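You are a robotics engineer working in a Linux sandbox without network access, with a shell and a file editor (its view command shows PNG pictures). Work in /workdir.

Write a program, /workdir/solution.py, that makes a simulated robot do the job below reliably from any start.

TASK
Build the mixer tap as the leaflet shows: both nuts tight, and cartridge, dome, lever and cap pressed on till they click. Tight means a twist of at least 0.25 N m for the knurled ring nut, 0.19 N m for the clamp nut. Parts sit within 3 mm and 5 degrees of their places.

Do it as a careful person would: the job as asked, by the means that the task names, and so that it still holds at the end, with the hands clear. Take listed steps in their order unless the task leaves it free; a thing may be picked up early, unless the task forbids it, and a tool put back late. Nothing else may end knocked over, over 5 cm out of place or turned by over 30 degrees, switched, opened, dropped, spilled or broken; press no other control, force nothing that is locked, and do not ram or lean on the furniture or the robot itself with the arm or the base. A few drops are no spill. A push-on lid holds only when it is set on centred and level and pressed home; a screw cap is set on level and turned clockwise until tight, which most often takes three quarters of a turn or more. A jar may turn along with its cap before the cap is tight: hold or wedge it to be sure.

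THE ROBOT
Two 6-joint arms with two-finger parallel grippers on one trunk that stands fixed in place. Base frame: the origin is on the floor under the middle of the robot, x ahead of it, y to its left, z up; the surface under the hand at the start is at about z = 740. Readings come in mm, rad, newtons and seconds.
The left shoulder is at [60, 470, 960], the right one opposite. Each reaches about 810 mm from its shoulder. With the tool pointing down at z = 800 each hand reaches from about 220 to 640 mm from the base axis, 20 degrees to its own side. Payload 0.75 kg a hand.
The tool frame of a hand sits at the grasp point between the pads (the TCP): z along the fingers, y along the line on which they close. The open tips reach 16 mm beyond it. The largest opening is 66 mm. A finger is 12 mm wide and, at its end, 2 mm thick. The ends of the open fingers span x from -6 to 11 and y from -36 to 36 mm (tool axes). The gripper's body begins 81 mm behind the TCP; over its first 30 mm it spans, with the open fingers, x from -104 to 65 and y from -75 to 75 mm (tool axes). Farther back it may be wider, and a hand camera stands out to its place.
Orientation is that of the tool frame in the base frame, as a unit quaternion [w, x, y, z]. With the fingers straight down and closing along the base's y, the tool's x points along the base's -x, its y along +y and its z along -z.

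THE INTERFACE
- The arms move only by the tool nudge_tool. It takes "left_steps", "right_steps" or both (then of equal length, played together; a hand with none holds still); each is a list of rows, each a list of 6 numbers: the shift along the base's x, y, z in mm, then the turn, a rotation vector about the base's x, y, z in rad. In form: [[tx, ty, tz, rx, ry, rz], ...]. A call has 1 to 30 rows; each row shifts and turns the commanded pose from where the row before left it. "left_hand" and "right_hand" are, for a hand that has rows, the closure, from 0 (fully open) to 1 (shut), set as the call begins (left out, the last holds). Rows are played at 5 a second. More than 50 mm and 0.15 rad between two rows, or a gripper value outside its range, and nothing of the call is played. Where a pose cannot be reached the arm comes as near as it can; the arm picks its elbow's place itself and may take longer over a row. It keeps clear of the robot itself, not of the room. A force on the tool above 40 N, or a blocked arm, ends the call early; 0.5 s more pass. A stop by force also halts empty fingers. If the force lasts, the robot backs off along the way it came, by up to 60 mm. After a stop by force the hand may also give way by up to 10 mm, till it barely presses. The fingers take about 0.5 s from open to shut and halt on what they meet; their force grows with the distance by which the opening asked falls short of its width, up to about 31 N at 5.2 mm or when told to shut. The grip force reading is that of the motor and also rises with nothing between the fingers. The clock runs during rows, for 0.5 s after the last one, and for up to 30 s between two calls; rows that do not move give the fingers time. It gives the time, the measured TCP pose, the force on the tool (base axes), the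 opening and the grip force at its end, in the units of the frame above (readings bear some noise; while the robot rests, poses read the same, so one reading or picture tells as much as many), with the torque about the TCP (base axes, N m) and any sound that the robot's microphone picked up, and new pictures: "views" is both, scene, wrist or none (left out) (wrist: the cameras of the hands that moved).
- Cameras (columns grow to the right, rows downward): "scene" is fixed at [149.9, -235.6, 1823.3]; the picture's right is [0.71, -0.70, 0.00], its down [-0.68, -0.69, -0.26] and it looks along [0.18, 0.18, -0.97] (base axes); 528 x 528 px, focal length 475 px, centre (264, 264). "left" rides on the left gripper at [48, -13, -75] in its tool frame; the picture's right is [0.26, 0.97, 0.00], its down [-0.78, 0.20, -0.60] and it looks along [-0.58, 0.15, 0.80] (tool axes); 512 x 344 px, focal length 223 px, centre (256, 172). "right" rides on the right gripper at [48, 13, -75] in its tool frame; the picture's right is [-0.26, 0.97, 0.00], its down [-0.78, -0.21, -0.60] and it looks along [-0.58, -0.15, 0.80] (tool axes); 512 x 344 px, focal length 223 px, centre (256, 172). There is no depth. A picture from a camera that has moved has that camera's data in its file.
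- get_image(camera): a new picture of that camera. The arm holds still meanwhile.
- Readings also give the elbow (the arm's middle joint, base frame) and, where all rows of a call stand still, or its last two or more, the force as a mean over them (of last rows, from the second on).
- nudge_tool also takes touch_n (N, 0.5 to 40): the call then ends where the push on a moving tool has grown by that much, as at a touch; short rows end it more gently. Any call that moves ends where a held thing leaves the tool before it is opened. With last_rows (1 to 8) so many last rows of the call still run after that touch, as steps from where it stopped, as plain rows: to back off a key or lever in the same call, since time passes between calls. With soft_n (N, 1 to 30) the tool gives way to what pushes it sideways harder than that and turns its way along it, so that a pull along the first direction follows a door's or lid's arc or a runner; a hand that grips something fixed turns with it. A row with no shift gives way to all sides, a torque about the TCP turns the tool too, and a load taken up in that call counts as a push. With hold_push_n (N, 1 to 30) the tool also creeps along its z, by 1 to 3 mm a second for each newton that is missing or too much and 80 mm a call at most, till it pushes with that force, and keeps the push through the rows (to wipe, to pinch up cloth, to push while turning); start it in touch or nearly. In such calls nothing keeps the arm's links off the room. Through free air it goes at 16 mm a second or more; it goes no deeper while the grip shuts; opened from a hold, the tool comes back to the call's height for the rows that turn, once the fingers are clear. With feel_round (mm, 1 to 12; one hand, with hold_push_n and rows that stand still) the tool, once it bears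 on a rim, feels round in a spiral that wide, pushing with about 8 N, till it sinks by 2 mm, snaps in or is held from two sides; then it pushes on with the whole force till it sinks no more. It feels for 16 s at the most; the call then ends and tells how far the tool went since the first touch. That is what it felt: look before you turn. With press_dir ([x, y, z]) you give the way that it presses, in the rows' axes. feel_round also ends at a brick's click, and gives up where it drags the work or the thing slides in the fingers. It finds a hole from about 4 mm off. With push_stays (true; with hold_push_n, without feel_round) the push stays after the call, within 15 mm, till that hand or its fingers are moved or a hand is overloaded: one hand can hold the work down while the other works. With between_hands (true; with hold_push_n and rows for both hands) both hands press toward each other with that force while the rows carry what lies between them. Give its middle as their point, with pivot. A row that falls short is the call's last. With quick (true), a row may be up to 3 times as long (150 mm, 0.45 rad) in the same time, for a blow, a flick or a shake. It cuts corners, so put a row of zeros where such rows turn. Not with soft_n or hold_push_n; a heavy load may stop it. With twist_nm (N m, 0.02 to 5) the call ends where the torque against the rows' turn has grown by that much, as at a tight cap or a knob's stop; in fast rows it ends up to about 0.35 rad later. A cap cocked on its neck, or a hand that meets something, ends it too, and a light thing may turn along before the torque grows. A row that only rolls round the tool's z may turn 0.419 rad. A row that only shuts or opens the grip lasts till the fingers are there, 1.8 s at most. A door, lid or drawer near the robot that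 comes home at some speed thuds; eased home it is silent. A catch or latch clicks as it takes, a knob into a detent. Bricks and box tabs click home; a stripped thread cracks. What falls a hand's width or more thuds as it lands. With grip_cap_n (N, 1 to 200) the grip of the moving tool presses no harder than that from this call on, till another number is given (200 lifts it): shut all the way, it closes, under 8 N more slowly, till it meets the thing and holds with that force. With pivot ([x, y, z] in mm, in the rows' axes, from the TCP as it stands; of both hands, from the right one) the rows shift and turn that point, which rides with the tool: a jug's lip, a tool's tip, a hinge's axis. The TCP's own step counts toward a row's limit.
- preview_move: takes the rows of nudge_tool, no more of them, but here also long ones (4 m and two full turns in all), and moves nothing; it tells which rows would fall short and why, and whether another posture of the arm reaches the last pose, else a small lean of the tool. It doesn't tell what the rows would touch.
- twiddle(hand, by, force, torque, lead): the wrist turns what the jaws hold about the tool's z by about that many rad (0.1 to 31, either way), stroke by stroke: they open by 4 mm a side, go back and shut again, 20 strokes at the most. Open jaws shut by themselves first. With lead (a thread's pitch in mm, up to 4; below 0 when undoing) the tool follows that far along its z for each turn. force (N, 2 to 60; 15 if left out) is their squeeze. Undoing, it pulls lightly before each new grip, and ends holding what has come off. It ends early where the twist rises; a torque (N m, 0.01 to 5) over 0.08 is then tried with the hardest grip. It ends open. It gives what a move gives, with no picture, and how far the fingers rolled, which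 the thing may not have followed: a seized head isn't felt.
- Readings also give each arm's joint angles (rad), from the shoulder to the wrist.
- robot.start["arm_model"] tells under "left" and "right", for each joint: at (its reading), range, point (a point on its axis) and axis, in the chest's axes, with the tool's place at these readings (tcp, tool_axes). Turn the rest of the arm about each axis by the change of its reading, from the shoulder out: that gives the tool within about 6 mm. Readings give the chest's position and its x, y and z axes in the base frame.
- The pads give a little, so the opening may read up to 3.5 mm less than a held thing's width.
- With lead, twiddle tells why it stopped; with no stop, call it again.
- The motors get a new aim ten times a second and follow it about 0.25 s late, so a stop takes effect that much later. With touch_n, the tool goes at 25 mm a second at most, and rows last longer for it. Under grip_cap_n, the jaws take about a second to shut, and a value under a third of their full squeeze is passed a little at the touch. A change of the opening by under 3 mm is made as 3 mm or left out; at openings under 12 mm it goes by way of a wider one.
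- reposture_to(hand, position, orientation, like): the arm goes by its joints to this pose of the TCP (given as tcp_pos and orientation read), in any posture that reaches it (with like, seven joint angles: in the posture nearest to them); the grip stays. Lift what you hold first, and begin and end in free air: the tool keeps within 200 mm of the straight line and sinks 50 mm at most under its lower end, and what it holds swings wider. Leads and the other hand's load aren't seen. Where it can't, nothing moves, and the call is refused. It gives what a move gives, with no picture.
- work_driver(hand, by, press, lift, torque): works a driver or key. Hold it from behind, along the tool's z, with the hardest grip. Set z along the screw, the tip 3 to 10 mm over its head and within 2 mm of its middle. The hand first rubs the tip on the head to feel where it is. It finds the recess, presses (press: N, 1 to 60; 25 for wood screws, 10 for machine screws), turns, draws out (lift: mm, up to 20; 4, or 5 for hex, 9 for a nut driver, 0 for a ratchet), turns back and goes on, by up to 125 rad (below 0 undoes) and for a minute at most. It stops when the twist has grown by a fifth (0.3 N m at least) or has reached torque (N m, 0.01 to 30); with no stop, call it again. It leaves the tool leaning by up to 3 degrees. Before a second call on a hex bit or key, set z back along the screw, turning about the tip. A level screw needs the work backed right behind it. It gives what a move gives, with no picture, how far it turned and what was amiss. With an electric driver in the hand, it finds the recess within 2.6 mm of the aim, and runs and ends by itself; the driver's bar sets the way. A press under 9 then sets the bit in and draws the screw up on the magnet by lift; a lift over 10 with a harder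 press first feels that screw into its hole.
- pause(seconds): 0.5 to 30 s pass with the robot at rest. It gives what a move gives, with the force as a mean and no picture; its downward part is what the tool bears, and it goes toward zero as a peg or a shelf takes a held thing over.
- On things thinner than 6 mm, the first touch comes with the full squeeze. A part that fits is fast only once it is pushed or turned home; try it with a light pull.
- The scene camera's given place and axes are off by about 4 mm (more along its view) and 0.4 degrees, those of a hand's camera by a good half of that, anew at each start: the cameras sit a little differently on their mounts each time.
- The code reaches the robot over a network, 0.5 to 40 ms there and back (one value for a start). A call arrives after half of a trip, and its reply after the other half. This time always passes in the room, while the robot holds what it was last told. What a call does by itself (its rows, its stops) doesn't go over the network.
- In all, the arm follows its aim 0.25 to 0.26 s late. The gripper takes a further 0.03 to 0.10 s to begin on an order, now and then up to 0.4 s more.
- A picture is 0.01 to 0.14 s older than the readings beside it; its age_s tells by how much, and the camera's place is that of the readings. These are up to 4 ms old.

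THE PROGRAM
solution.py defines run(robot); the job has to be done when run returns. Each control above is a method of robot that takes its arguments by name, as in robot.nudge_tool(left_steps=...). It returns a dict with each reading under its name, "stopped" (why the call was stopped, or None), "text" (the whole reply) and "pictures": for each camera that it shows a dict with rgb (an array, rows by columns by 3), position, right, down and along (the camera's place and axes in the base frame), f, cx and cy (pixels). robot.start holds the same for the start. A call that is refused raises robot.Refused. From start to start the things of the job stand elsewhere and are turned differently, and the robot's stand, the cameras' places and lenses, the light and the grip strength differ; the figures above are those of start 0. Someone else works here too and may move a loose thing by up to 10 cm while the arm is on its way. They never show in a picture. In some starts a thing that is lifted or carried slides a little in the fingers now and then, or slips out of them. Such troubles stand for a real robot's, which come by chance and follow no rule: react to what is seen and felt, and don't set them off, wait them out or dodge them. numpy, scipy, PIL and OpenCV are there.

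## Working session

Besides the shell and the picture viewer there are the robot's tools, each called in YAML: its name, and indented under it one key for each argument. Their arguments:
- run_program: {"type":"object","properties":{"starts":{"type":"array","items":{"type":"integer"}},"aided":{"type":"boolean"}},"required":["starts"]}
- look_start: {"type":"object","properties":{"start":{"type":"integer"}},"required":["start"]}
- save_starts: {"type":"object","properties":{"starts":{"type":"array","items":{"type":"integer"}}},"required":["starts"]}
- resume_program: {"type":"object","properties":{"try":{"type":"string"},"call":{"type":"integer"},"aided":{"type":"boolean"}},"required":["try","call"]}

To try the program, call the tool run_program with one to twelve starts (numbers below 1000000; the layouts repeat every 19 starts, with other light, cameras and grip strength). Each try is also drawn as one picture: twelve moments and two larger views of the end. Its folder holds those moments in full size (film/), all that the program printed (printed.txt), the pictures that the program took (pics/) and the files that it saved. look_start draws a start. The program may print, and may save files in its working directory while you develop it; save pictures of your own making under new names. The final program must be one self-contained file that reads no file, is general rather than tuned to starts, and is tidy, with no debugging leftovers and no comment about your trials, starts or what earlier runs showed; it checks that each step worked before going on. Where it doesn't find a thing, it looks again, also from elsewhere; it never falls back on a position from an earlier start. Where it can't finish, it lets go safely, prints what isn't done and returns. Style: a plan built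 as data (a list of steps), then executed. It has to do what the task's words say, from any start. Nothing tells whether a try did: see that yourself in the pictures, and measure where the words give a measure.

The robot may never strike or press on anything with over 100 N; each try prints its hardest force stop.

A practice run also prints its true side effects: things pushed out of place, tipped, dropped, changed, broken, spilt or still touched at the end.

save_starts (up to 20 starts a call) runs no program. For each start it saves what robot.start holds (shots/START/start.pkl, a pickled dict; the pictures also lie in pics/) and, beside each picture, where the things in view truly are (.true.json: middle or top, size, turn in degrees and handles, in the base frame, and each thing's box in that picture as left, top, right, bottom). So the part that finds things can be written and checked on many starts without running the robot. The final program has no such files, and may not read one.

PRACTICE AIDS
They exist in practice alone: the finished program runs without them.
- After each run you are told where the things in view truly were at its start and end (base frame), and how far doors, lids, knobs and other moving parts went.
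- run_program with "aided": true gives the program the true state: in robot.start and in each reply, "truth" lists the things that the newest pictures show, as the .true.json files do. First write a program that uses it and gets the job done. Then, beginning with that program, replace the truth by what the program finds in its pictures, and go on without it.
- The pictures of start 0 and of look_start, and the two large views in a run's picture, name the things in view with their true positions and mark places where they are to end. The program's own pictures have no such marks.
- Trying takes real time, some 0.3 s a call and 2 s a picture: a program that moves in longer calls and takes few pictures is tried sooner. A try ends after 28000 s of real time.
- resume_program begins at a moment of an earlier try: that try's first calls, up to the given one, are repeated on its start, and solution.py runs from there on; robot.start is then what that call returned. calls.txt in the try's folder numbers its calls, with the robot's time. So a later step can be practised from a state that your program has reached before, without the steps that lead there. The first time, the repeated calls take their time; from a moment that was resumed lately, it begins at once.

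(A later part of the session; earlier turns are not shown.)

```bash
cd /workdir; cat src/a_base.py src/b_shapes.py src/c_models.py
```

```text
import functools
import itertools
import math
from dataclasses import dataclass

import cv2
import numpy as np
from scipy.spatial.transform import Rotation

X, Y, Z = np.eye(3)
DOWN = np.diag([-1.0, 1.0, -1.0])   # fingers straight down, closing along the base's y
HANDS = ("left", "right")


class Trouble(Exception):
    """A step did not work out."""


# ---------------------------------------------------------------- geometry

def turn(vector):
    return cv2.Rodrigues(np.asarray(vector, float))[0]


def turn_of(matrix):
    return Rotation.from_matrix(matrix).as_rotvec()


def about(axis, degrees):
    return turn(unit(axis) * math.radians(degrees))


def unit(v):
    v = np.asarray(v, float)
    return v / (np.linalg.norm(v, axis=-1, keepdims=True) + 1e-12)


def norm(v):
    return np.linalg.norm(v, axis=-1)


def angle(a, b):
    return math.degrees(math.acos(np.clip(unit(a) @ unit(b), -1, 1)))


def bearing(v):
    return math.degrees(math.atan2(v[1], v[0]))


def wrap(degrees):
    return (degrees + 180) % 360 - 180


def swing(a, b):
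    """The least rotation that takes direction a to direction b."""
    axis = np.cross(a, b)
    if norm(axis) < 1e-9:
        axis = np.cross(a, X if abs(unit(a)[0]) < 0.9 else Y)
    return about(axis, angle(a, b))


class Pose:
    """A place p (mm) and axes R; poses compose with @, and calling one maps points."""

    def __init__(self, p=(0, 0, 0), R=np.eye(3)):
        self.p, self.R = np.array(p, float), np.array(R, float)

    def __call__(self, points):
        return np.asarray(points, float) @ self.R.T + self.p

    def __matmul__(self, other):
        return Pose(self(other.p), self.R @ other.R)

    @property
    def inv(self):
        return Pose(-self.p @ self.R, self.R.T)

    @property
    def z(self):
        return self.R[:, 2]

    def shifted(self, shift):
        return Pose(self.p + shift, self.R)

    def turned(self, rotation, pivot=None):
        pivot = self.p if pivot is None else np.asarray(pivot, float)
        return Pose(rotation @ (self.p - pivot) + pivot, rotation @ self.R)

    def toward(self, other, share):
        return Pose(self.p + (other.p - self.p) * share, turn(turn_of(other.R @ self.R.T) * share) @ self.R)

    def gap(self, other):
        """Distance (mm) and angle (degrees) to another pose."""
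        return norm(other.p - self.p), math.degrees(norm(turn_of(other.R @ self.R.T)))


# ---------------------------------------------------------------- shapes

# How a surface differs in colour from what lies beside it; ANY takes an edge of either sense.
BRIGHT = unit([1, 1, 1])
DARK = -BRIGHT
RED = unit([1, -0.6, -0.4])
BRASS = unit([0.7, 0.15, -0.85])
BLUE = unit([-0.7, -0.15, 0.85])
WOOD = unit([1, 0.3, -0.4])
METAL = np.array([12, -12, 0])   # lighter or darker, but less green than the board and the table
ANY = np.zeros(3)
IN, OUT, TOP, FOOT = -1, 1, 1, -1
SKYLINE, CREASE, FLANK = 0, 1, 2


def wire(centres, tangents, side, face, radius, tint, kind, step):
    """Samples of a rounded edge between two faces with the normals `side` and `face`."""
    rows = np.zeros((len(centres), 18))
    for k, part in enumerate((centres, tangents, side, face, tint)):
        rows[:, 3 * k:3 * k + 3] = part
    rows[:, 15:] = radius, kind, step
    return rows


def rim(r, z, side, face, tint, kind=SKYLINE, radius=0.0):
    """A circular edge about the z axis. A SKYLINE shows only as an outline, a CREASE always."""
    t = np.linspace(0, 2 * np.pi, int(max(r * 2.2, 20)), endpoint=False)
    out = np.c_[np.cos(t), np.sin(t), 0 * t]
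    centres = out * (r - side * radius) + Z * (z - face * radius)
    return [wire(centres, np.cross(Z, out), side * out, face * Z, radius, tint, kind, r * t[1])]


def line(a, b, side, face, tint, kind=SKYLINE, radius=0.0, step=3.0):
    a, b = np.array(a, float), np.array(b, float)
    count = max(2, round(norm(b - a) / step))
    centres = a + np.outer((np.arange(count) + 0.5) / count, b - a)
    if kind != FLANK:
        centres -= radius * (side + face)
    return [wire(centres, unit(b - a), side, face, radius, tint, kind, norm(b - a) / count)]


def flanks(a, b, r, tint):
    """The two straight outlines of a cylinder."""
    return line(a, b, 0 * X, 0 * X, tint, FLANK, r) + line(b, a, 0 * X, 0 * X, tint, FLANK, r)


def posed(wires, pose):
    return [np.c_[pose(rows[:, :3]), (rows[:, 3:12].reshape(-1, 3) @ pose.R.T).reshape(-1, 9), rows[:, 12:]] for rows in wires]


def faint(wires):
    """Edges of chrome that mirrors what it stands on count for less."""
    return [rows * np.r_[np.ones(17), 0.25] for rows in wires]


def frame(block, tint, radius=0.0, step=3.0, top=SKYLINE, foot=True):
    """The level edges of a block."""
    wires, low, high = [], block.low, block.high
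    for along, across in ((0, 1), (1, 0)):
        for side, edge in ((-1, low), (1, high)):
            for face, z, kind in [(TOP, high[2], top)] + foot * [(FOOT, low[2], SKYLINE)]:
                a, b = np.array([0, 0, z], float), np.array([0, 0, z], float)
                a[across] = b[across] = edge[across]
                a[along], b[along] = low[along] + 1.5, high[along] - 1.5
                wires += line(a, b, side * np.eye(3)[across], face * Z, tint, kind, radius, step)
    return wires


def steps(first, last, step):
    return np.linspace(first, last, int(np.max(np.abs(np.subtract(last, first))) / step) + 2)


def grid(*axes):
    return np.stack(np.meshgrid(*axes, indexing="ij"), -1).reshape(-1, len(axes))


class Tube:
    """A hollow or full cylinder about the z axis."""

    def __init__(self, inner, outer, foot, top):
        self.inner, self.outer, self.foot, self.top = inner, outer, foot, top

    def hides(self, points, eye):
        ray = unit(eye - points) + 1e-9
        ends = (np.array([self.foot + 0.6, self.top - 0.6])[:, None] - points[:, 2]) / ray[:, 2]
        near, far = np.maximum(ends.min(0), 0.5), np.minimum(ends.max(0), norm(eye - points))
        closest = -(points * ray)[:, :2].sum(1) / (ray[:, :2] ** 2).sum(1)
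        r = [norm(points[:, :2] + ray[:, :2] * t[:, None]) for t in (near, far, np.clip(closest, near, far))]
        return (near < far) & (r[2] < self.outer - 0.6) & (np.maximum(r[0], r[1]) > self.inner + 0.6)

    def depth(self, points):
        r, z = norm(points[..., :2]), points[..., 2]
        return np.min([self.outer - r, r - (self.inner or -99), z - self.foot, self.top - z], axis=0)

    def surface(self, step):
        circles = [(self.outer, z) for z in steps(self.foot, self.top, step)]
        circles += [(r, z) for r in steps(self.inner, self.outer, step)[:-1] for z in (self.foot, self.top)]
        return np.array([(r * math.cos(t), r * math.sin(t), z) for r, z in circles
                         for t in steps(0, 2 * np.pi, step / (r + step))[1:]])


class Placed:
    """A solid or a whole shape, at a pose."""

    def __init__(self, solid, pose):
        self.solid, self.pose, self.back = solid, pose, pose.inv

    def hides(self, points, eye):
        return self.solid.hides(self.back(points), self.back(eye))

    def depth(self, points):
        return self.solid.depth(self.back(points))

    def surface(self, step):
        return self.pose(self.solid.surface(step))


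def rod(a, b, r):
    return Placed(Tube(0, r, 0, norm(np.subtract(b, a))), Pose(a, swing(Z, np.subtract(b, a))))


class Block:
    def __init__(self, low, high):
        self.low, self.high = np.array(low, float), np.array(high, float)

    def hides(self, points, eye):
        ends = (np.array([self.low + 0.9, self.high - 0.9])[:, None] - points) / (unit(eye - points) + 1e-9)
        return np.maximum(ends.min(0).max(1), 0.5) < np.minimum(ends.max(0).min(1), norm(eye - points))

    def depth(self, points):
        return np.minimum(points - self.low, self.high - points).min(-1)

    def surface(self, step):
        points = grid(*(steps(a, b, step) for a, b in zip(self.low, self.high)))
        return points[self.depth(points) < 1e-6]


class Shape:
    """The edges by which a thing is known, the solids that it is made of, and its centre of mass."""

    def __init__(self, wires, solids, centre=(0, 0, 0)):
        self.wires, self.solids, self.centre = np.concatenate(wires), solids, np.array(centre, float)

    @staticmethod
    def beside(wires, points, ways):
        """Points just off the outline. What shows of a chrome cylinder is narrower than it is."""
        return points + ways * (0.5 + 0.25 * wires[:, 15:16] * (wires[:, 16:17] == FLANK))

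    def hides(self, points, eye):
        """Which points (in this shape's frame) lie behind it, as seen from the eye."""
        return np.any([solid.hides(points, eye) for solid in self.solids], axis=0)

    def depth(self, points):
        """How deep points lie inside it."""
        return np.max([solid.depth(points) for solid in self.solids], axis=0)

    @functools.cache
    def surface(self, step):
        points = np.concatenate([solid.surface(step) for solid in self.solids])
        return points[self.depth(points) < 0.5]

    def radius(self):
        return norm(self.surface(4) - self.centre).max()


def outline(wires, eye):
    """Where the wires show from the eye (or from many eyes): points, outward ways, and which show."""
    centre, tangent, side, face = (wires[:, 3 * k:3 * k + 3] for k in range(4))
    radius, kind = wires[:, 15:16], wires[:, 16]
    sight = eye[..., None, :] - centre
    out = unit(np.cross(tangent, sight))
    on_side, on_face = (sight * side).sum(-1) > 0, (sight * face).sum(-1) > 0
    skyline, crease = on_side != on_face, on_side & on_face & (kind == CREASE)
    way = np.where(crease[..., None], side, side + face)
    out = np.where((out * way).sum(-1, keepdims=True) < 0, -out, out)
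    points = centre + radius * np.where(crease[..., None], 0.7 * (side + face), out)
    return points, out, skyline | crease | (kind == FLANK)


@dataclass(eq=False)
class Thing:
    name: str
    shape: Shape
    pose: Pose

    @property
    def centre(self):
        return self.pose(self.shape.centre)


# ---------------------------------------------------------------- the board and the tap's parts
# Each part's frame has its origin in the middle of its foot and z up, as it sits on the tap.

TABLE_Z, BOARD_Z = 740.0, 756.0
SLAB = Block((-105, -340, -16), (105, 340, 0))
RAILS = [Block((x - 34, y + dy - 3.5, 0), (x + 34, y + dy + 3.5, 7))
         for x, y in ((-50, 125), (-50, 210), (50, 210)) for dy in (-12, 12)]
RESTS = [Block((46, -325, 0), (78, -293, 21)), Block((-81, -301, 0), (-55, -283, 14))]
BOARD = Shape(frame(SLAB, DARK, 2.5, 8) + sum((frame(b, WOOD, 0.5) for b in RAILS + RESTS), []), [SLAB] + RAILS + RESTS)
PLATE = Block((-60, -75, 0), (60, 75, 14))
PIPE = np.array([(-27, 0, 27.5), (-202, 0, 50.3)])

SHAPES = {
    "body": Shape(frame(PLATE, BRIGHT, 1.0, 5, CREASE, False) + flanks((0, 0, 16), (0, 0, 100), 22, BRASS)
                  + rim(17.7, 127.6, IN, TOP, ANY, CREASE) + rim(20.2, 127.6, OUT, TOP, BRASS),
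                  [PLATE, Tube(0, 22, 14, 97), Tube(17.7, 22, 97, 112), Tube(17.7, 20.2, 112, 128)], (0, 0, 20)),
    "base seal": Shape(rim(28, 5, OUT, TOP, DARK, radius=0.8) + rim(28, 0, OUT, FOOT, DARK, radius=0.8)
                       + rim(23, 5, IN, TOP, DARK, radius=1.2) + rim(23, 0, IN, FOOT, DARK, radius=1.2),
                       [Tube(23, 28, 0, 5)], (0, 0, 2.5)),
    "base ring": Shape(rim(22.7, 12, IN, TOP, METAL, CREASE) + rim(29.5, 10, OUT, TOP, METAL, CREASE),
                       [Tube(22.7, 29.5, 0, 10), Tube(22.7, 27, 10, 12)], (0, 0, 5.5)),
    "slide ring": Shape(rim(27.5, 7, OUT, TOP, BRIGHT) + rim(27.4, 0.2, OUT, FOOT, BRIGHT)
                        + rim(23, 6.7, IN, TOP, BRIGHT) + rim(23.1, 0.8, IN, FOOT, BRIGHT),
                        [Tube(23, 27.5, 0, 7)], (0, 0, 3.5)),
    "spout": Shape(rim(22.6, 55.5, IN, TOP, METAL, CREASE) + rim(28, 55.7, OUT, TOP, METAL, CREASE)
                   + faint(rim(28, 0, OUT, FOOT, ANY, CREASE) + rim(22.6, 0, IN, FOOT, ANY, CREASE))
                   + flanks((0, 0, 2), (0, 0, 54), 23, METAL) + flanks(*PIPE, 9.5, METAL)
                   + posed(rim(11.3, 0, OUT, TOP, METAL), Pose(PIPE[1], swing(Z, PIPE[1] - PIPE[0])))
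                   + flanks((-186, 0, 36), (-186, 0, 22), 10, ANY),
                   [Tube(22.6, 28, 0, 56), rod(*PIPE, 11.5), rod((-186, 0, 46), (-186, 0, 21), 11.5)], (-60, 0, 33)),
    "ring nut": Shape(rim(23, 11.7, IN, TOP, METAL, CREASE) + rim(27.9, 11.7, OUT, TOP, METAL, CREASE),
                      [Tube(23, 27.9, 0, 12)], (0, 0, 6)),
    "cartridge": Shape(flanks((0, 0, 2), (0, 0, 36), 17.5, BLUE) + rim(17.5, 0.5, OUT, FOOT, BLUE, radius=1)
                       + rim(17.5, 36.8, OUT, TOP, BLUE, radius=1) + rim(12, 49.7, OUT, TOP, BRIGHT, radius=1)
                       + flanks((0, 0, 40), (0, 0, 49), 12, BRIGHT)
                       + flanks((0, 0, 53), (0, 0, 67), 4.4, BRASS) + rim(4.4, 68.5, OUT, TOP, BRASS),
                       [Tube(0, 17.5, 0, 38), Tube(0, 12, 38, 50.5), Tube(0, 4.4, 50.5, 69)], (0, 0, 24)),
    "clamp nut": Shape(rim(24.7, 20.3, OUT, TOP, BRASS, CREASE, 1) + rim(12.3, 21, IN, TOP, BRASS, CREASE)
                       + rim(24.5, 0.3, OUT, FOOT, BRASS, CREASE) + rim(21, 0, IN, FOOT, BRASS, CREASE),
                       [Tube(21, 24.5, 0, 18), Tube(12.3, 24.5, 18, 21)], (0, 0, 13)),
    "limiter ring": Shape(rim(16, 8, OUT, TOP, RED) + rim(15.7, 0, OUT, FOOT, RED)
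                          + rim(12.3, 8, IN, TOP, RED) + rim(12.7, 0.6, IN, FOOT, RED), [Tube(12.4, 16, 0, 8)], (0, 0, 4)),
    "dome": Shape(rim(16.4, 32, IN, TOP, METAL, CREASE) + rim(28, 24.8, OUT, TOP, METAL, CREASE)
                  + faint(rim(28, 0, OUT, FOOT, ANY, CREASE) + rim(25, 0, IN, FOOT, ANY, CREASE)),
                  [Tube(25, 28, 0, 25), Tube(16.4, 25, 25, 28), Tube(16.4, 20, 28, 32)], (0, 0, 17)),
    "lever": Shape(rim(21.9, 19.5, OUT, TOP, METAL, CREASE) + rim(7.8, 25.7, OUT, TOP, ANY, CREASE)
                   + faint(rim(22, 0, OUT, FOOT, ANY, CREASE))
                   + line((-25, 9, 19.6), (-108, 9, 19.6), Y, Z, METAL, CREASE)
                   + line((-25, -9, 19.6), (-108, -9, 19.6), -Y, Z, METAL, CREASE)
                   + line((-110, -8, 19.6), (-110, 8, 19.6), -X, Z, METAL, CREASE),
                   [Tube(0, 22, 0, 20), Tube(0, 7.8, 20, 27), Block((-110, -9, 14), (-20, 9, 20))], (-16, 0, 12)),
    "cap": Shape(rim(12.1, 10.2, OUT, TOP, DARK, radius=1) + rim(12, 0, OUT, FOOT, DARK)
                 + rim(8.6, 0, IN, FOOT, ANY, CREASE) + flanks((0, 0, 1), (0, 0, 9), 12, DARK),
                 [Tube(8.6, 12, 0, 7), Tube(0, 12, 7, 10.5)], (0, 0, 6)),
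}
POINTED = ("spout", "lever")      # the other parts are round
EITHER_WAY_UP = ("base seal", "slide ring", "ring nut", "limiter ring")


def joined(tap, name, height):
    """The shape of the tap with one more part on it. Of the added edges only those of coloured parts are relied on."""
    shape, seat = SHAPES[name], Pose(Z * height)
    coloured = shape.wires[abs(norm(shape.wires[:, 12:15]) - 1) < 0.01]
    return Shape([tap.wires] + posed([coloured], seat), tap.solids + [Placed(shape, seat)], tap.centre)
```

```bash
cd /workdir; cat src/d_vision.py src/e_kin.py src/f_fit.py
```

```text
# ---------------------------------------------------------------- pictures and edges

# One finger in the tool frame, y counted outward from its pad: the blade and the bulge behind it.
FINGER_HULLS = [
    np.array([(x, y, z) for x, z, deep in ((5, 17, 3), (-6, 17, 3), (-28, -53, 27), (12, -29, 27)) for y in (0, deep)], float),
    np.array([(x, y, z) for x, z in ((12, -29), (20, -35), (23, -44), (23, -60), (10, -70), (-28, -53), (-28, -74))
              for y in (0, 27)], float)]


@dataclass
class Edges:
    """Points of a model, and the edges in a picture that they were matched with."""
    points: np.ndarray
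    normals: np.ndarray
    targets: np.ndarray
    weights: np.ndarray
    strengths: np.ndarray
    rows: np.ndarray
    sought: float       # the weight of all points that should have shown


def tinted(slopes, tints):
    """How much of a change in colour goes toward the tints."""
    return np.minimum(norm(slopes), np.where(norm(tints) > 0, (slopes * tints).sum(-1), np.inf))


class Picture:
    def __init__(self, data):
        self.rgb = data["rgb"]
        self.image = cv2.GaussianBlur(self.rgb.astype(np.float32), (0, 0), 0.7)
        self.f, self.centre = data["f"], np.array([data["cx"], data["cy"]]) - 0.5
        axes = Rotation.from_matrix(np.c_[data["right"], data["down"], data["along"]]).as_matrix()
        self.camera = self.given = Pose(data["position"], axes)
        self.free = np.ones(self.rgb.shape[:2], np.uint8)

    def mask_fingers(self, tool, opening):
        self.free[:] = 1
        for side, hull in itertools.product((1, -1), FINGER_HULLS):
            corners = self.project(tool((hull + Y * opening / 2) * [1, side, 1]))
            cv2.fillConvexPoly(self.free, cv2.convexHull(corners.astype(np.int32)), 0)
        self.free = cv2.erode(self.free, np.ones((7, 7), np.uint8))

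    def project(self, points):
        d = (points - self.camera.p) @ self.camera.R
        return np.clip(self.centre + self.f * d[..., :2] / np.maximum(d[..., 2:], 1e-3), -3000, 3000)

    def sample(self, pixels, image=None):
        """The image's values at any array of pixel places."""
        image = self.image if image is None else image
        flat = pixels.reshape(-1, 2).astype(np.float32)
        padded = np.zeros((len(flat) // 512 + 1, 512, 2), np.float32)
        padded.reshape(-1, 2)[:len(flat)] = flat
        values = cv2.remap(image, padded, None, cv2.INTER_LINEAR, borderMode=cv2.BORDER_CONSTANT)
        return values.reshape(-1, *image.shape[2:])[:len(flat)].reshape(pixels.shape[:-1] + image.shape[2:])

    def shows(self, pixels):
        inside = np.all((pixels > 3) & (pixels < np.array(self.free.shape[::-1]) - 4), axis=-1)
        return inside & (self.sample(pixels, self.free) > 0)

    @functools.lru_cache(24)
    def slopes(self, blur):
        """How each colour's logarithm changes per pixel, to the right and downward."""
        image = cv2.GaussianBlur(np.log(self.image + 12), (0, 0), blur)
        return [cv2.Sobel(image, cv2.CV_32F, *way, scale=1 / 8) * self.free[..., None] for way in ((1, 0), (0, 1))]

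    def rise(self, blur, pixels, normals, tints):
        """How steeply the picture takes on the tints, going inward across an outline."""
        slope = -sum(self.sample(pixels, self.slopes(blur)[k]) * normals[..., k:k + 1] for k in (0, 1))
        return tinted(slope, tints)

    def expect(self, thing, others=()):
        """The visible pieces of a thing's outline: points, pixels, ways out and along, weights, rows of its wires."""
        wires, eye = thing.shape.wires, thing.pose.inv(self.camera.p)
        points, out, shown = outline(wires, eye)
        rows = np.flatnonzero(shown & self.shows(self.project(thing.pose(points))))
        rows = rows[~thing.shape.hides(Shape.beside(wires, points, out)[rows], eye)]
        points, out = thing.pose(points), out @ thing.pose.R.T
        for other in others:
            if other is not thing and len(rows):
                back = other.pose.inv
                rows = rows[~other.shape.hides(back(points[rows] + out[rows]), back(self.camera.p))]
        points, out, wires = points[rows], out[rows], wires[rows]
        pixels = self.project(points)
        along = self.project(points + wires[:, 3:6] @ thing.pose.R.T * 0.1) - pixels
        weights = np.minimum(norm(along) * 10 * wires[:, 17] / 5, 1)
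        along = unit(along)
        normals = along[:, ::-1] * [1, -1]
        normals *= np.sign(((self.project(points + out * 0.1) - pixels) * normals).sum(1, keepdims=True))
        return points, pixels, normals, along, weights, rows

    def match(self, thing, span, others=()):
        """Seeks, within span pixels across each visible piece of a thing's outline, the best edge."""
        points, pixels, normals, along, weights, rows = self.expect(thing, others)
        offsets, wires = np.arange(-span - 1, span + 1.1, 0.5), thing.shape.wires[rows]
        places = pixels[:, None] + normals[:, None] * offsets[:, None]
        profile = sum(self.sample(places + along[:, None] * k) for k in (-1.5, 0, 1.5)) / 3
        slope, offsets, tint = profile[:, :-2] - profile[:, 2:], offsets[1:-1], wires[:, None, 12:15]
        rise = tinted(slope, tint)
        peak = (rise[:, 1:-1] >= rise[:, :-2]) & (rise[:, 1:-1] > rise[:, 2:])
        merit = rise[:, 1:-1] * peak * np.exp(-(offsets[1:-1] / span) ** 2)
        best, each = merit.argmax(1) + 1, np.arange(len(rows))
        before, at, after = (rise[each, best + k] for k in (-1, 0, 1))
        across = offsets[best] + np.clip(0.25 * (before - after) / np.minimum(before - 2 * at + after, -1e-6), -0.5, 0.5)
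        targets = pixels + normals * across[:, None]
        good = (merit[each, best - 1] > 0) & (at > 3.5) & self.shows(targets)
        trust = weights * at ** 2 / (at ** 2 + 36)
        return Edges(points[good], normals[good], targets[good], trust[good], at[good], rows[good], weights.sum())

    def misfit(self, points, edges, scale):
        """The edges' distances from the points (pixels), their robust weights, and the pixels per mm of shift."""
        miss = ((edges.targets - self.project(points)) * edges.normals).sum(1)
        d = (points - self.camera.p) @ self.camera.R
        pull = self.f / d[:, 2:] * np.c_[edges.normals, -(edges.normals * d[:, :2]).sum(1) / d[:, 2]]
        return miss, edges.weights * 0.3 / (scale ** 2 + miss ** 2), pull @ self.camera.R.T


# ---------------------------------------------------------------- kinematics

class Linkage:
    """An arm as its motors see it. Angles: azimuth, upper arm from upright, elbow, forearm roll, wrist pitch, roll."""

    REAL = [0, 1, 3, 4, 5, 6]

    def __init__(self, model, chest):
        points, axes = np.array(model["point"]), np.array(model["axis"])
        self.shoulder = points[1] + chest
        self.upper, self.fore, self.hand = (norm(b - a) for a, b in
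                                            ((points[1], points[3]), (points[3], points[5]), (points[5], model["tcp"])))
        mirror = np.sign(axes[0, 2])
        self.signs = np.array([mirror, 1, 1, mirror, 1, mirror])
        crank = math.radians(angle(Z, points[3] - points[1])) - model["at"][1]
        self.zeros = np.array([0, crank, -crank, 0, 0, 0])
        self.limits = np.sort([self.angles(side) for side in np.array(model["range"]).T], axis=0)

    def angles(self, readings):
        return np.array(readings)[self.REAL] * self.signs + self.zeros

    def chain(self, q):
        """Each joint's axis and a point on it, and the tool's pose."""
        R, p, axes, points = np.eye(3), self.shoulder, [], []
        for axis, value, length in zip((Z, Y, Y, Z, Y, Z), q, (0, self.upper, self.fore, 0, self.hand, 0)):
            axes.append(R @ axis)
            points.append(p)
            R = R @ turn(axis * value)
            p = p + R[:, 2] * length
        return np.array(axes), np.array(points), Pose(p, R)

    def stretch(self, pose):
        """How far the wrist is from the shoulder, short of the arm's full length (mm, below 0 out of reach)."""
        return self.upper + self.fore - norm(pose.p - self.hand * pose.z - self.shoulder)

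    def solve(self, pose):
        """The angles for a pose, with the elbow up and the wrist not flipped."""
        x, y, z = pose.p - self.hand * pose.z - self.shoulder
        d = min(math.hypot(x, y, z), self.upper + self.fore - 1e-3)
        azimuth, lean = math.atan2(y, x), math.atan2(math.hypot(x, y), z)
        at_shoulder, at_wrist = (math.acos(np.clip((a * a + d * d - b * b) / (2 * a * d), -1, 1))
                                 for a, b in ((self.upper, self.fore), (self.fore, self.upper)))
        M = (turn(Z * azimuth) @ turn(Y * (lean + at_wrist))).T @ pose.R
        return np.array([azimuth, lean - at_shoulder, at_shoulder + at_wrist, math.atan2(M[1, 2], M[0, 2]),
                         math.acos(np.clip(M[2, 2], -1, 1)), math.atan2(M[2, 1], -M[2, 0])])

    def jacobian(self, q):
        axes, points, tool = self.chain(q)
        return np.c_[np.cross(axes, tool.p - points), axes].T


class Calibration:
    """How the true arm differs from its readings: joint zeros, the seat of its base, the seat of its camera."""

    SPREAD = np.r_[np.radians([0.8, 0.6, 0.7, 2.5, 2, 2.8]), 12, 12, 3, np.radians([0.5] * 2), 2.5, 2.5, 4, np.radians([0.2] * 3)]

    def __init__(self, linkage):
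        self.linkage = linkage
        self.values = np.zeros(len(self.SPREAD))

    def correction(self, q):
        """Takes what is read at the angles q to where it truly is."""
        axes, points, _ = self.linkage.chain(q)
        fix = Pose()
        for axis, point, zero in zip(axes[::-1], points[::-1], self.values[5::-1]):
            fix = fix.turned(turn(axis * zero), point)
        return fix.turned(turn([*self.values[9:11], 0]), self.linkage.shoulder).shifted(self.values[6:9])

    def true(self, read):
        return self.correction(self.linkage.solve(read)) @ read

    def angles(self, true):
        """The readings at which the tool is truly at this pose."""
        seat = Pose().turned(turn([*self.values[9:11], 0]), self.linkage.shoulder).shifted(self.values[6:9])
        return self.linkage.solve(seat.inv @ true) - self.values[:6]

    def place(self, picture):
        """Puts a hand camera's picture where it was truly taken."""
        fix = self.correction(picture.angles)
        picture.camera = fix @ picture.given @ Pose(self.values[11:14], turn(self.values[14:]))
        picture.tool = fix @ picture.read

    def slopes(self, picture, points, pull):
        """How the points' pixels follow each value."""
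        axes, pivots, _ = self.linkage.chain(picture.angles + self.values[:6])
        camera = picture.camera
        joints = [(pull * np.cross(axis, points - pivot)).sum(1) for axis, pivot in zip(axes, pivots)]
        arm = np.c_[np.transpose(joints), pull, np.cross(points - self.linkage.shoulder, pull)[:, :2]]
        return -np.c_[arm, pull @ camera.R, np.cross(points - camera.p, pull) @ camera.R]


# ---------------------------------------------------------------- fitting models to pictures

ON_A_SURFACE = (15, 15, 0.01, 0.001, 0.001, 15)   # how far a pose may be off: x, y, z in mm, turns about them in degrees


def stiffness(spread):
    return np.diag(1 / np.r_[spread[:3], np.radians(spread[3:])] ** 2)


def nudged(pose, step):
    return Pose(pose.p + step[:3], turn(step[3:]) @ pose.R)


def offset(pose, origin):
    return np.r_[pose.p - origin.p, turn_of(pose.R @ origin.R.T)]


def agreement(picture, edges, within=0.9):
    """The weight of the matched edges that lie on the model's outline."""
    miss = picture.misfit(edges.points, edges, 1)[0]
    return (edges.weights * np.exp(-(miss / within) ** 4)).sum()


def fit(thing, pictures, spread, spans=(6, 4, 3, 2), others=(), guess=None):
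    """Moves a thing onto its edges in the pictures. Returns the share of its outline that was found there."""
    guess = thing.pose if guess is None else guess
    prior = spread if np.ndim(spread) == 2 else stiffness(spread)
    for span in spans:
        matched, back = [(p, p.match(thing, span, others)) for p in pictures], thing.pose.inv
        local = [back(edges.points) for _, edges in matched]
        for _ in range(3):
            normal, push = prior.copy(), -prior @ offset(thing.pose, guess)
            for (picture, edges), points in zip(matched, local):
                edges.points = thing.pose(points)
                miss, weight, pull = picture.misfit(edges.points, edges, max(0.4, span * 0.2))
                slopes = np.c_[pull, np.cross(edges.points - thing.pose.p, pull)]
                normal += slopes.T @ (slopes * weight[:, None])
                push += slopes.T @ (weight * miss)
            thing.pose = nudged(thing.pose, np.linalg.solve(normal, push))
    for (_, edges), points in zip(matched, local):
        edges.points = thing.pose(points)
    return sum(agreement(*m) for m in matched) / (sum(edges.sought for _, edges in matched) + 3)


def calibrate(calibration, pictures, fixed, loose, spans):
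    """Adjusts a calibration, and the loose things with it, till the pictures' edges fit. Returns the share that does."""
    count, things = len(calibration.values), fixed + loose
    guesses, size = [thing.pose for thing in loose], len(calibration.values) + 6 * len(loose)
    slots = {thing: slice(count + 6 * k, count + 6 * k + 6) for k, thing in enumerate(loose)}
    for span in spans:
        matched = [(p, t, p.match(t, span, things)) for p in pictures for t in things]
        local = [thing.pose.inv(edges.points) for _, thing, edges in matched]
        for _ in range(3):
            normal, push = np.zeros((size, size)), np.zeros(size)
            normal[:count, :count] = np.diag(calibration.SPREAD ** -2.0)
            push[:count] = -calibration.values / calibration.SPREAD ** 2
            for (thing, slot), guess in zip(slots.items(), guesses):
                normal[slot, slot] = stiffness(ON_A_SURFACE)
                push[slot] = -normal[slot, slot] @ offset(thing.pose, guess)
            for (picture, thing, edges), points in zip(matched, local):
                edges.points = thing.pose(points)
                miss, weight, pull = picture.misfit(edges.points, edges, max(0.4, span * 0.2))
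                slopes = np.zeros((len(miss), size))
                slopes[:, :count] = calibration.slopes(picture, edges.points, pull)
                if thing in slots:
                    slopes[:, slots[thing]] = np.c_[pull, np.cross(edges.points - thing.pose.p, pull)]
                normal += slopes.T @ (slopes * weight[:, None])
                push += slopes.T @ (weight * miss)
            step = np.linalg.solve(normal, push)
            calibration.values = calibration.values + step[:count]
            for thing, slot in slots.items():
                thing.pose = nudged(thing.pose, step[slot])
            for picture in pictures:
                calibration.place(picture)
    return sum(agreement(p, edges) for p, _, edges in matched) / (sum(edges.sought for *_, edges in matched) + 3)


def rough_calibration(calibration, pictures, things):
    """Tries the wrist's joint zeros on a grid, for the best fit of the things' outlines in blurred pictures."""
    degrees = np.arange(-7.5, 7.6, 1.5)
    zeros = np.radians(grid(degrees, degrees, degrees[1:-1] * 1.3))
    scores = -0.5 * ((zeros / calibration.SPREAD[3:6]) ** 2).sum(1) * 0.1
    for picture in pictures:
        axes, pivots, _ = calibration.linkage.chain(picture.angles)
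        turns = Rotation.from_rotvec(zeros @ axes[3:]).as_matrix()
        for thing in things:
            points, _, normals, _, weights, rows = picture.expect(thing)
            moved = np.einsum("nj,hjk->hnk", points - pivots[4], turns) + pivots[4]
            rise = picture.rise(3.0, picture.project(moved), normals, thing.shape.wires[rows, 12:15])
            scores += (np.clip(rise * 25, 0, 1) * weights).sum(1)
    calibration.values[3:6] = zeros[scores.argmax()]
    for picture in pictures:
        calibration.place(picture)
```

```bash
cd /workdir; cat src/g_arm.py src/h_space.py
```

```text
# ---------------------------------------------------------------- the arms

class Play:
    """By how much each joint's command must lead it: for its sag, and for its play either way. Learnt on the way.

    The state: the commanded pose's unknown offset (shift in the base frame, turn in the tool frame),
    and for each joint the sag per mm of lever, a passing bias, and half the play.
    """

    WIDTH = np.radians([0.12, 0.62, 0.38, 0.14, 0.17, 0.15])
    SAG = np.radians([0, 3.0, 1.3, 1.5, 1.3, 0]) / 1000
    STIFFNESS = np.array([350, 320, 450, 60, 80, 7]) * 1000.0     # N mm per rad
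    BIAS, SLIP = math.radians(0.16), math.radians(0.13)

    def __init__(self, linkage):
        self.linkage = linkage
        self.state = np.r_[np.zeros(6), self.SAG, np.zeros(6), self.WIDTH]
        self.doubt = np.diag(np.r_[np.zeros(6), self.SAG * 0.2, np.full(6, self.BIAS), self.WIDTH * 0.2] ** 2)

    @property
    def width(self):
        return self.state[18:]

    def terms(self, q, side):
        """The leads as a linear function of the state, and the tool's motion (turn in its own frame) per joint."""
        axes, points, tool = self.linkage.chain(q)
        motion = np.c_[np.cross(axes, tool.p - points), axes @ tool.R].T
        weight = np.array([tool.p, 0.35 * points[2] + 0.65 * points[4], points[4], tool.p, tool.p, tool.p])
        levers = (axes * np.cross(weight - points, Z)).sum(1)
        return np.c_[-np.linalg.inv(motion), np.diag(levers), np.eye(6), np.diag(side * np.ones(6))], motion

    def lead(self, q, side=0):
        return self.terms(q, side)[0] @ self.state

    def restart(self, q):
        """Returns the command that holds the arm where it stands, of which little is known."""
        self.state[:6], self.doubt[:6], self.doubt[:, :6] = 0, 0, 0
        spread = self.terms(q, 0)[1] * (self.WIDTH + np.radians([0.1, 0, 0, 0.1, 0.1, 1]))
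        self.doubt[:6, :6] = spread @ spread.T
        return q + self.lead(q)

    def learn(self, q, lead, way, went, travel):
        keep = np.ones(24)
        keep[12:18] = math.exp(-4 * travel - 0.02)
        self.state, self.doubt = self.state * keep, self.doubt * np.outer(keep, keep) + np.diag(1 - keep ** 2) * self.BIAS ** 2
        side = np.where(went, way, np.sign(lead - self.lead(q)))
        for joint, slope in enumerate(self.terms(q, side)[0]):
            surprise, spread = lead[joint] - slope @ self.state, self.doubt @ slope
            if went[joint] or surprise * side[joint] > 0:
                gain = spread / (slope @ spread + self.SLIP ** 2)
                self.state, self.doubt = self.state + gain * surprise, self.doubt - np.outer(gain, spread)
        self.state[18:] = np.clip(self.width, self.WIDTH * 0.4, self.WIDTH * 1.7)


class Arm:
    """One arm. Poses are true poses of its TCP, angles are readings. Its commands are made joint by joint."""

    NOTCH = math.radians(0.088)     # the finest step of a joint's command

    def __init__(self, robot, hand):
        self.robot, self.hand, self.fellow = robot, hand, None
        self.linkage = Linkage(robot.start["arm_model"][hand], np.array(robot.start["chest position"]))
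        self.calibration, self.play = Calibration(self.linkage), Play(self.linkage)
        self.load = None
        self.clicked, self.tone = False, None
        self.note(robot.start)
        self.lose_command()

    def note(self, reply):
        w, x, y, z = reply[self.hand + "_orientation"]
        self.read = Pose(reply[self.hand + "_tcp_pos"], Rotation.from_quat([x, y, z, w]).as_matrix())
        self.q = self.linkage.solve(self.read)
        self.opening, self.reply = reply[self.hand + "_gripper_width"], reply
        self.force = np.array(reply[self.hand + "_wrist_force"])

    def lose_command(self):
        """After a control has moved the command by itself, takes it to be where the arm stands."""
        self.command = self.play.restart(self.q)

    @property
    def pose(self):
        return self.calibration.true(self.read)

    def reaches(self, pose, spare=8.0):
        q = self.calibration.angles(pose)
        inside = np.all((q > self.linkage.limits[0] + 0.15) & (q < self.linkage.limits[1] - 0.15)) and q[4] > 0.3
        return inside and self.spare(pose) > spare

    def spare(self, pose):
        return self.linkage.stretch(pose.shifted(-self.calibration.values[6:9])) - 3

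    def drawn_in(self, pose, spare=10.0):
        """A pose, shifted level toward the shoulder if it is beyond reach."""
        for _ in range(3):
            way = unit((self.linkage.shoulder - pose.p + self.linkage.hand * pose.z) * [1, 1, 0])
            pose = pose.shifted(way * max(0, spare - self.spare(pose)))
        return pose

    def azimuth(self, point):
        return bearing(point - self.linkage.shoulder)

    def call(self, control, **arguments):
        reply = getattr(self.robot, control)(**arguments)
        for arm in (self, self.fellow):
            arm.note(reply)
        self.clicked |= any(text.startswith("heard") and ("snap" in text or "click" in text) for text in reply["text"].splitlines())
        return reply

    def send(self, commands, closure=None, **options):
        """Plays joint commands, one a row. Returns why they were cut short, or None."""
        rows, last = [], self.linkage.chain(self.command)[2]
        for command in commands:
            pose = self.linkage.chain(command)[2]
            row = offset(pose, last)
            parts = int(max(norm(row[:3]) / 49, norm(row[3:]) / 0.148)) + 1
            rows, last = rows + [(row / parts).tolist()] * parts, pose
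        if closure is not None:
            options[self.hand + "_hand"] = closure
        for first in range(0, len(rows), 30):
            stopped = self.call("nudge_tool", **{self.hand + "_steps": rows[first:first + 30]}, **options)["stopped"]
            if stopped:
                self.lose_command()
                return stopped
        self.command = commands[-1]
        return None

    def follow(self, path, free=True, **options):
        """Takes the joints along a path of angles. In free air, learns from it where their play lies."""
        start, last, since, way, commands = self.q, self.q, self.q, np.zeros(6), []
        side = (self.command - self.q - self.play.lead(self.q)) / self.play.width
        for q in path:
            moves = abs(q - last) > self.NOTCH * 0.8
            since = np.where(moves & (np.sign(q - last) != way), last, since)
            way, last = np.where(moves, np.sign(q - last), way), np.where(moves, q, last)
            side = np.where(moves, way, side)
            commands.append(last + self.play.lead(last, side))
        stopped = self.send(commands + commands[-1:], **options)
        if free and not stopped:
            went = way * (self.q - since) > self.NOTCH
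            self.play.learn(self.q, self.command - self.q, way, went, norm((self.q - start)[:5]))
        return stopped

    def bearing_on(self, goal, force, tip=(0, 0, 0)):
        """The command with which the tool, held at a pose, bears on its point `tip` with a force."""
        q = self.calibration.angles(goal)
        yields = self.slopes(tip)[:3].T @ force / Play.STIFFNESS
        return q + yields + self.play.lead(q, np.sign(yields) * [0, 1, 0, 0, 0, 0])

    def line(self, goal, pace, start=None):
        """The angles along a straight way to a pose, with rows of at most `pace` mm."""
        start = self.pose if start is None else start
        distance, degrees = start.gap(goal)
        count = int(max(distance, degrees * 4) / pace) + 1
        return [self.calibration.angles(start.toward(goal, (k + 1) / count)) for k in range(count)]

    def sweep(self, goal, start=None):
        """The angles along a way to a pose on which each joint turns evenly."""
        start, end = self.q if start is None else start, self.calibration.angles(goal)
        count = int(np.max(abs(end - start) / [0.07, 0.08, 0.08, 0.12, 0.12, 0.13])) + 2
        return list(np.linspace(start, end, count + 1)[1:])

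    def slopes(self, tip):
        """How a point of the tool shifts, and the tool turns, with each joint."""
        slopes = self.linkage.jacobian(self.q + self.calibration.values[:6])
        slopes[:3] += np.cross(slopes[3:].T, self.pose.R @ tip).T
        return slopes

    def settle(self, goal, within=0.7, tip=(0, 0, 0), tries=6, height=0.5):
        """Corrects the pose, by the joints that do it best, till the tool's point `tip` is in place."""
        weights = np.r_[1, 1, height, 40, 40, 20]
        for _ in range(tries):
            pose = self.pose
            miss = np.r_[goal(tip) - pose(tip), turn_of(goal.R @ pose.R.T)] * weights
            if norm(miss[:3]) < within and norm(miss[3:]) < within * 1.2 or self.force[2] > 11:
                break
            slopes, options = self.slopes(tip) * weights[:, None], []
            for used in itertools.product((0, 1), repeat=6):
                step = np.linalg.lstsq(slopes * used, miss, rcond=None)[0]
                options.append((norm(slopes @ step - miss) ** 2 + ((slopes * used * Play.SLIP) ** 2).sum(), step))
            self.follow([self.q + min(options[1:], key=lambda option: option[0])[1]])

    def go(self, path):
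        if self.follow(path):
            raise Trouble(f"the {self.hand} arm was stopped: {self.reply['stopped']}")

    def move(self, goal, pace=25.0):
        self.go(self.line(goal, pace))

    def relax(self):
        """Takes off any push."""
        self.send([self.q + self.play.lead(self.q)] * 2)

    def wiggle(self, first, last, tip=(0, 0, 0)):
        """Leads the tool's tip twice round, by the wrist alone, on a radius that goes from first to last (mm)."""
        wrist = np.linalg.pinv(self.slopes(tip)[[0, 1, 5], 3:])
        turns = np.arange(1, 15) * (2 * np.pi / 7.4) + np.random.uniform(0, 2 * np.pi)
        circle = np.linspace(first, last, len(turns))[:, None] * np.c_[np.cos(turns), np.sin(turns), 0 * turns]
        return self.send([self.command + np.r_[0, 0, 0, wrist @ shift] for shift in circle] + [self.command] * 2)

    def open(self, opening):
        if abs(self.opening - opening) > 1.5:
            self.send([self.command] * 3, 1 - opening / 66)

    def shut(self):
        self.send([self.command] * 5, 1.0)

    def look(self):
        self.send([self.command], views="wrist")
        picture = Picture(self.reply["pictures"][self.hand])
        picture.read, picture.angles, picture.board_tone = self.read, self.q, self.tone
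        self.calibration.place(picture)
        picture.mask_fingers(picture.tool, self.opening)
        return picture


# ---------------------------------------------------------------- the workplace as a map of heights

LOW, HIGH = np.array([-260.0, -480.0]), np.array([260.0, 480.0])    # the mapped area, in the board's frame


class Relief:
    """The height of what stands at each place on and around the board."""

    CELL = 2.0
    SIZE = ((HIGH - LOW) / CELL).astype(int)

    def __init__(self, board, heights=None):
        self.board, self.scale = board, np.float32(np.c_[board.R.T[:2, :2], board.inv.p[:2] - LOW] / self.CELL)
        self.heights = np.full(self.SIZE, TABLE_Z, np.float32) if heights is None else heights

    def cells(self, points):
        """The numbers of the cells under points."""
        rows, columns = (np.clip(points[..., 0] * a + points[..., 1] * b + c, 0, size - 1).astype(np.int32)
                         for (a, b, c), size in zip(self.scale, self.SIZE))
        return rows * np.int32(self.SIZE[1]) + columns

    def places(self):
        """The middle of each cell, at its height."""
        local = LOW + (grid(*map(np.arange, self.SIZE)) + 0.5) * self.CELL
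        return np.c_[self.board(np.c_[local, 0 * local[:, 0]])[:, :2], self.heights.ravel()].reshape(*self.SIZE, 3)

    def at(self, points):
        return self.heights.take(self.cells(points))

    def plus(self, things, margin=0):
        """This relief with things added, each made wider by the margin."""
        tops = np.zeros_like(self.heights)
        for thing in things:
            points = thing.pose(thing.shape.surface(1.5))
            np.maximum.at(tops.reshape(-1), self.cells(points), np.float32(points[:, 2]))
        return Relief(self.board, np.maximum(self.heights, widened(tops, margin)))

    def lift(self, points):
        """By how much a body's points would have to rise to be clear of it."""
        return (self.at(points) - points[..., 2]).max(-1)


def widened(image, margin):
    """An image's high values spread by a margin (mm), or its low ones if that is negative."""
    size = 2 * round(abs(margin) / Relief.CELL) + 1
    disc = cv2.getStructuringElement(cv2.MORPH_ELLIPSE, (size, size))
    return (cv2.dilate if margin > 0 else cv2.erode)(image, disc, borderValue=0)


def bare_ground(board):
    ground = Relief(board)
    local = board.inv(Relief(board).places)[..., :2]
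    for block in BOARD.solids:
        ground.heights[np.all((local > block.low[:2]) & (local < block.high[:2]), -1)] = BOARD_Z + block.high[2]
    return ground


def come_to_rest(shape, centres, axes, ground, strides=(14, 14, 14, 14, 7, 7, 3.5, 2, 1)):
    """Tips a shape, from each of the axes, till its centre of mass lies lowest at each of the places. Returns poses."""
    points = (shape.surface(min(shape.radius / 6, 10)) - shape.centre).astype(np.float32)
    centres, axes = np.float32(np.multiply(centres, [1, 1, 0])), np.array(axes, np.float32)
    ways = [ground.board.R @ about(Z, yaw) @ X for yaw in range(0, 360, 45)]
    heights = ground.lift(points @ axes.swapaxes(1, 2) + centres[:, None])
    busy = np.arange(len(axes))
    for k, stride in enumerate(strides):
        tried = np.array([about(way, stride) for way in ways], np.float32)[:, None] @ axes[busy]
        lifts = ground.lift(points @ tried.swapaxes(2, 3) + centres[busy, None])
        best, each = lifts.argmin(0), np.arange(len(busy))
        lower = lifts[best, each] < heights[busy] - 0.02
        axes[busy[lower]], heights[busy[lower]] = tried[best, each][lower], lifts[best, each][lower]
        busy = busy[lower] if strides[k + 1:k + 2] == (stride,) else np.arange(len(axes))
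    return [Pose(centre + Z * height - R @ shape.centre, R) for centre, height, R in zip(centres, heights, axes)]


@functools.cache
def stances(name):
    """The ways in which a part can lie on a flat top (z = 0), as poses with its centre of mass over the origin."""
    shape, flat = SHAPES[name], Relief(Pose(), np.zeros(Relief.SIZE, np.float32))
    axes = [np.eye(3), about(X, 90), about(X, -90), about(X, 180)]
    poses = come_to_rest(shape, np.zeros((4, 3)), axes, flat, (4, 4, 4, 4, 2, 2, 1, 1, 0.5, 0.5) * (name in POINTED))
    return dict(zip(("upright", "on its side", "on its other side", "upside down"), poses))
```

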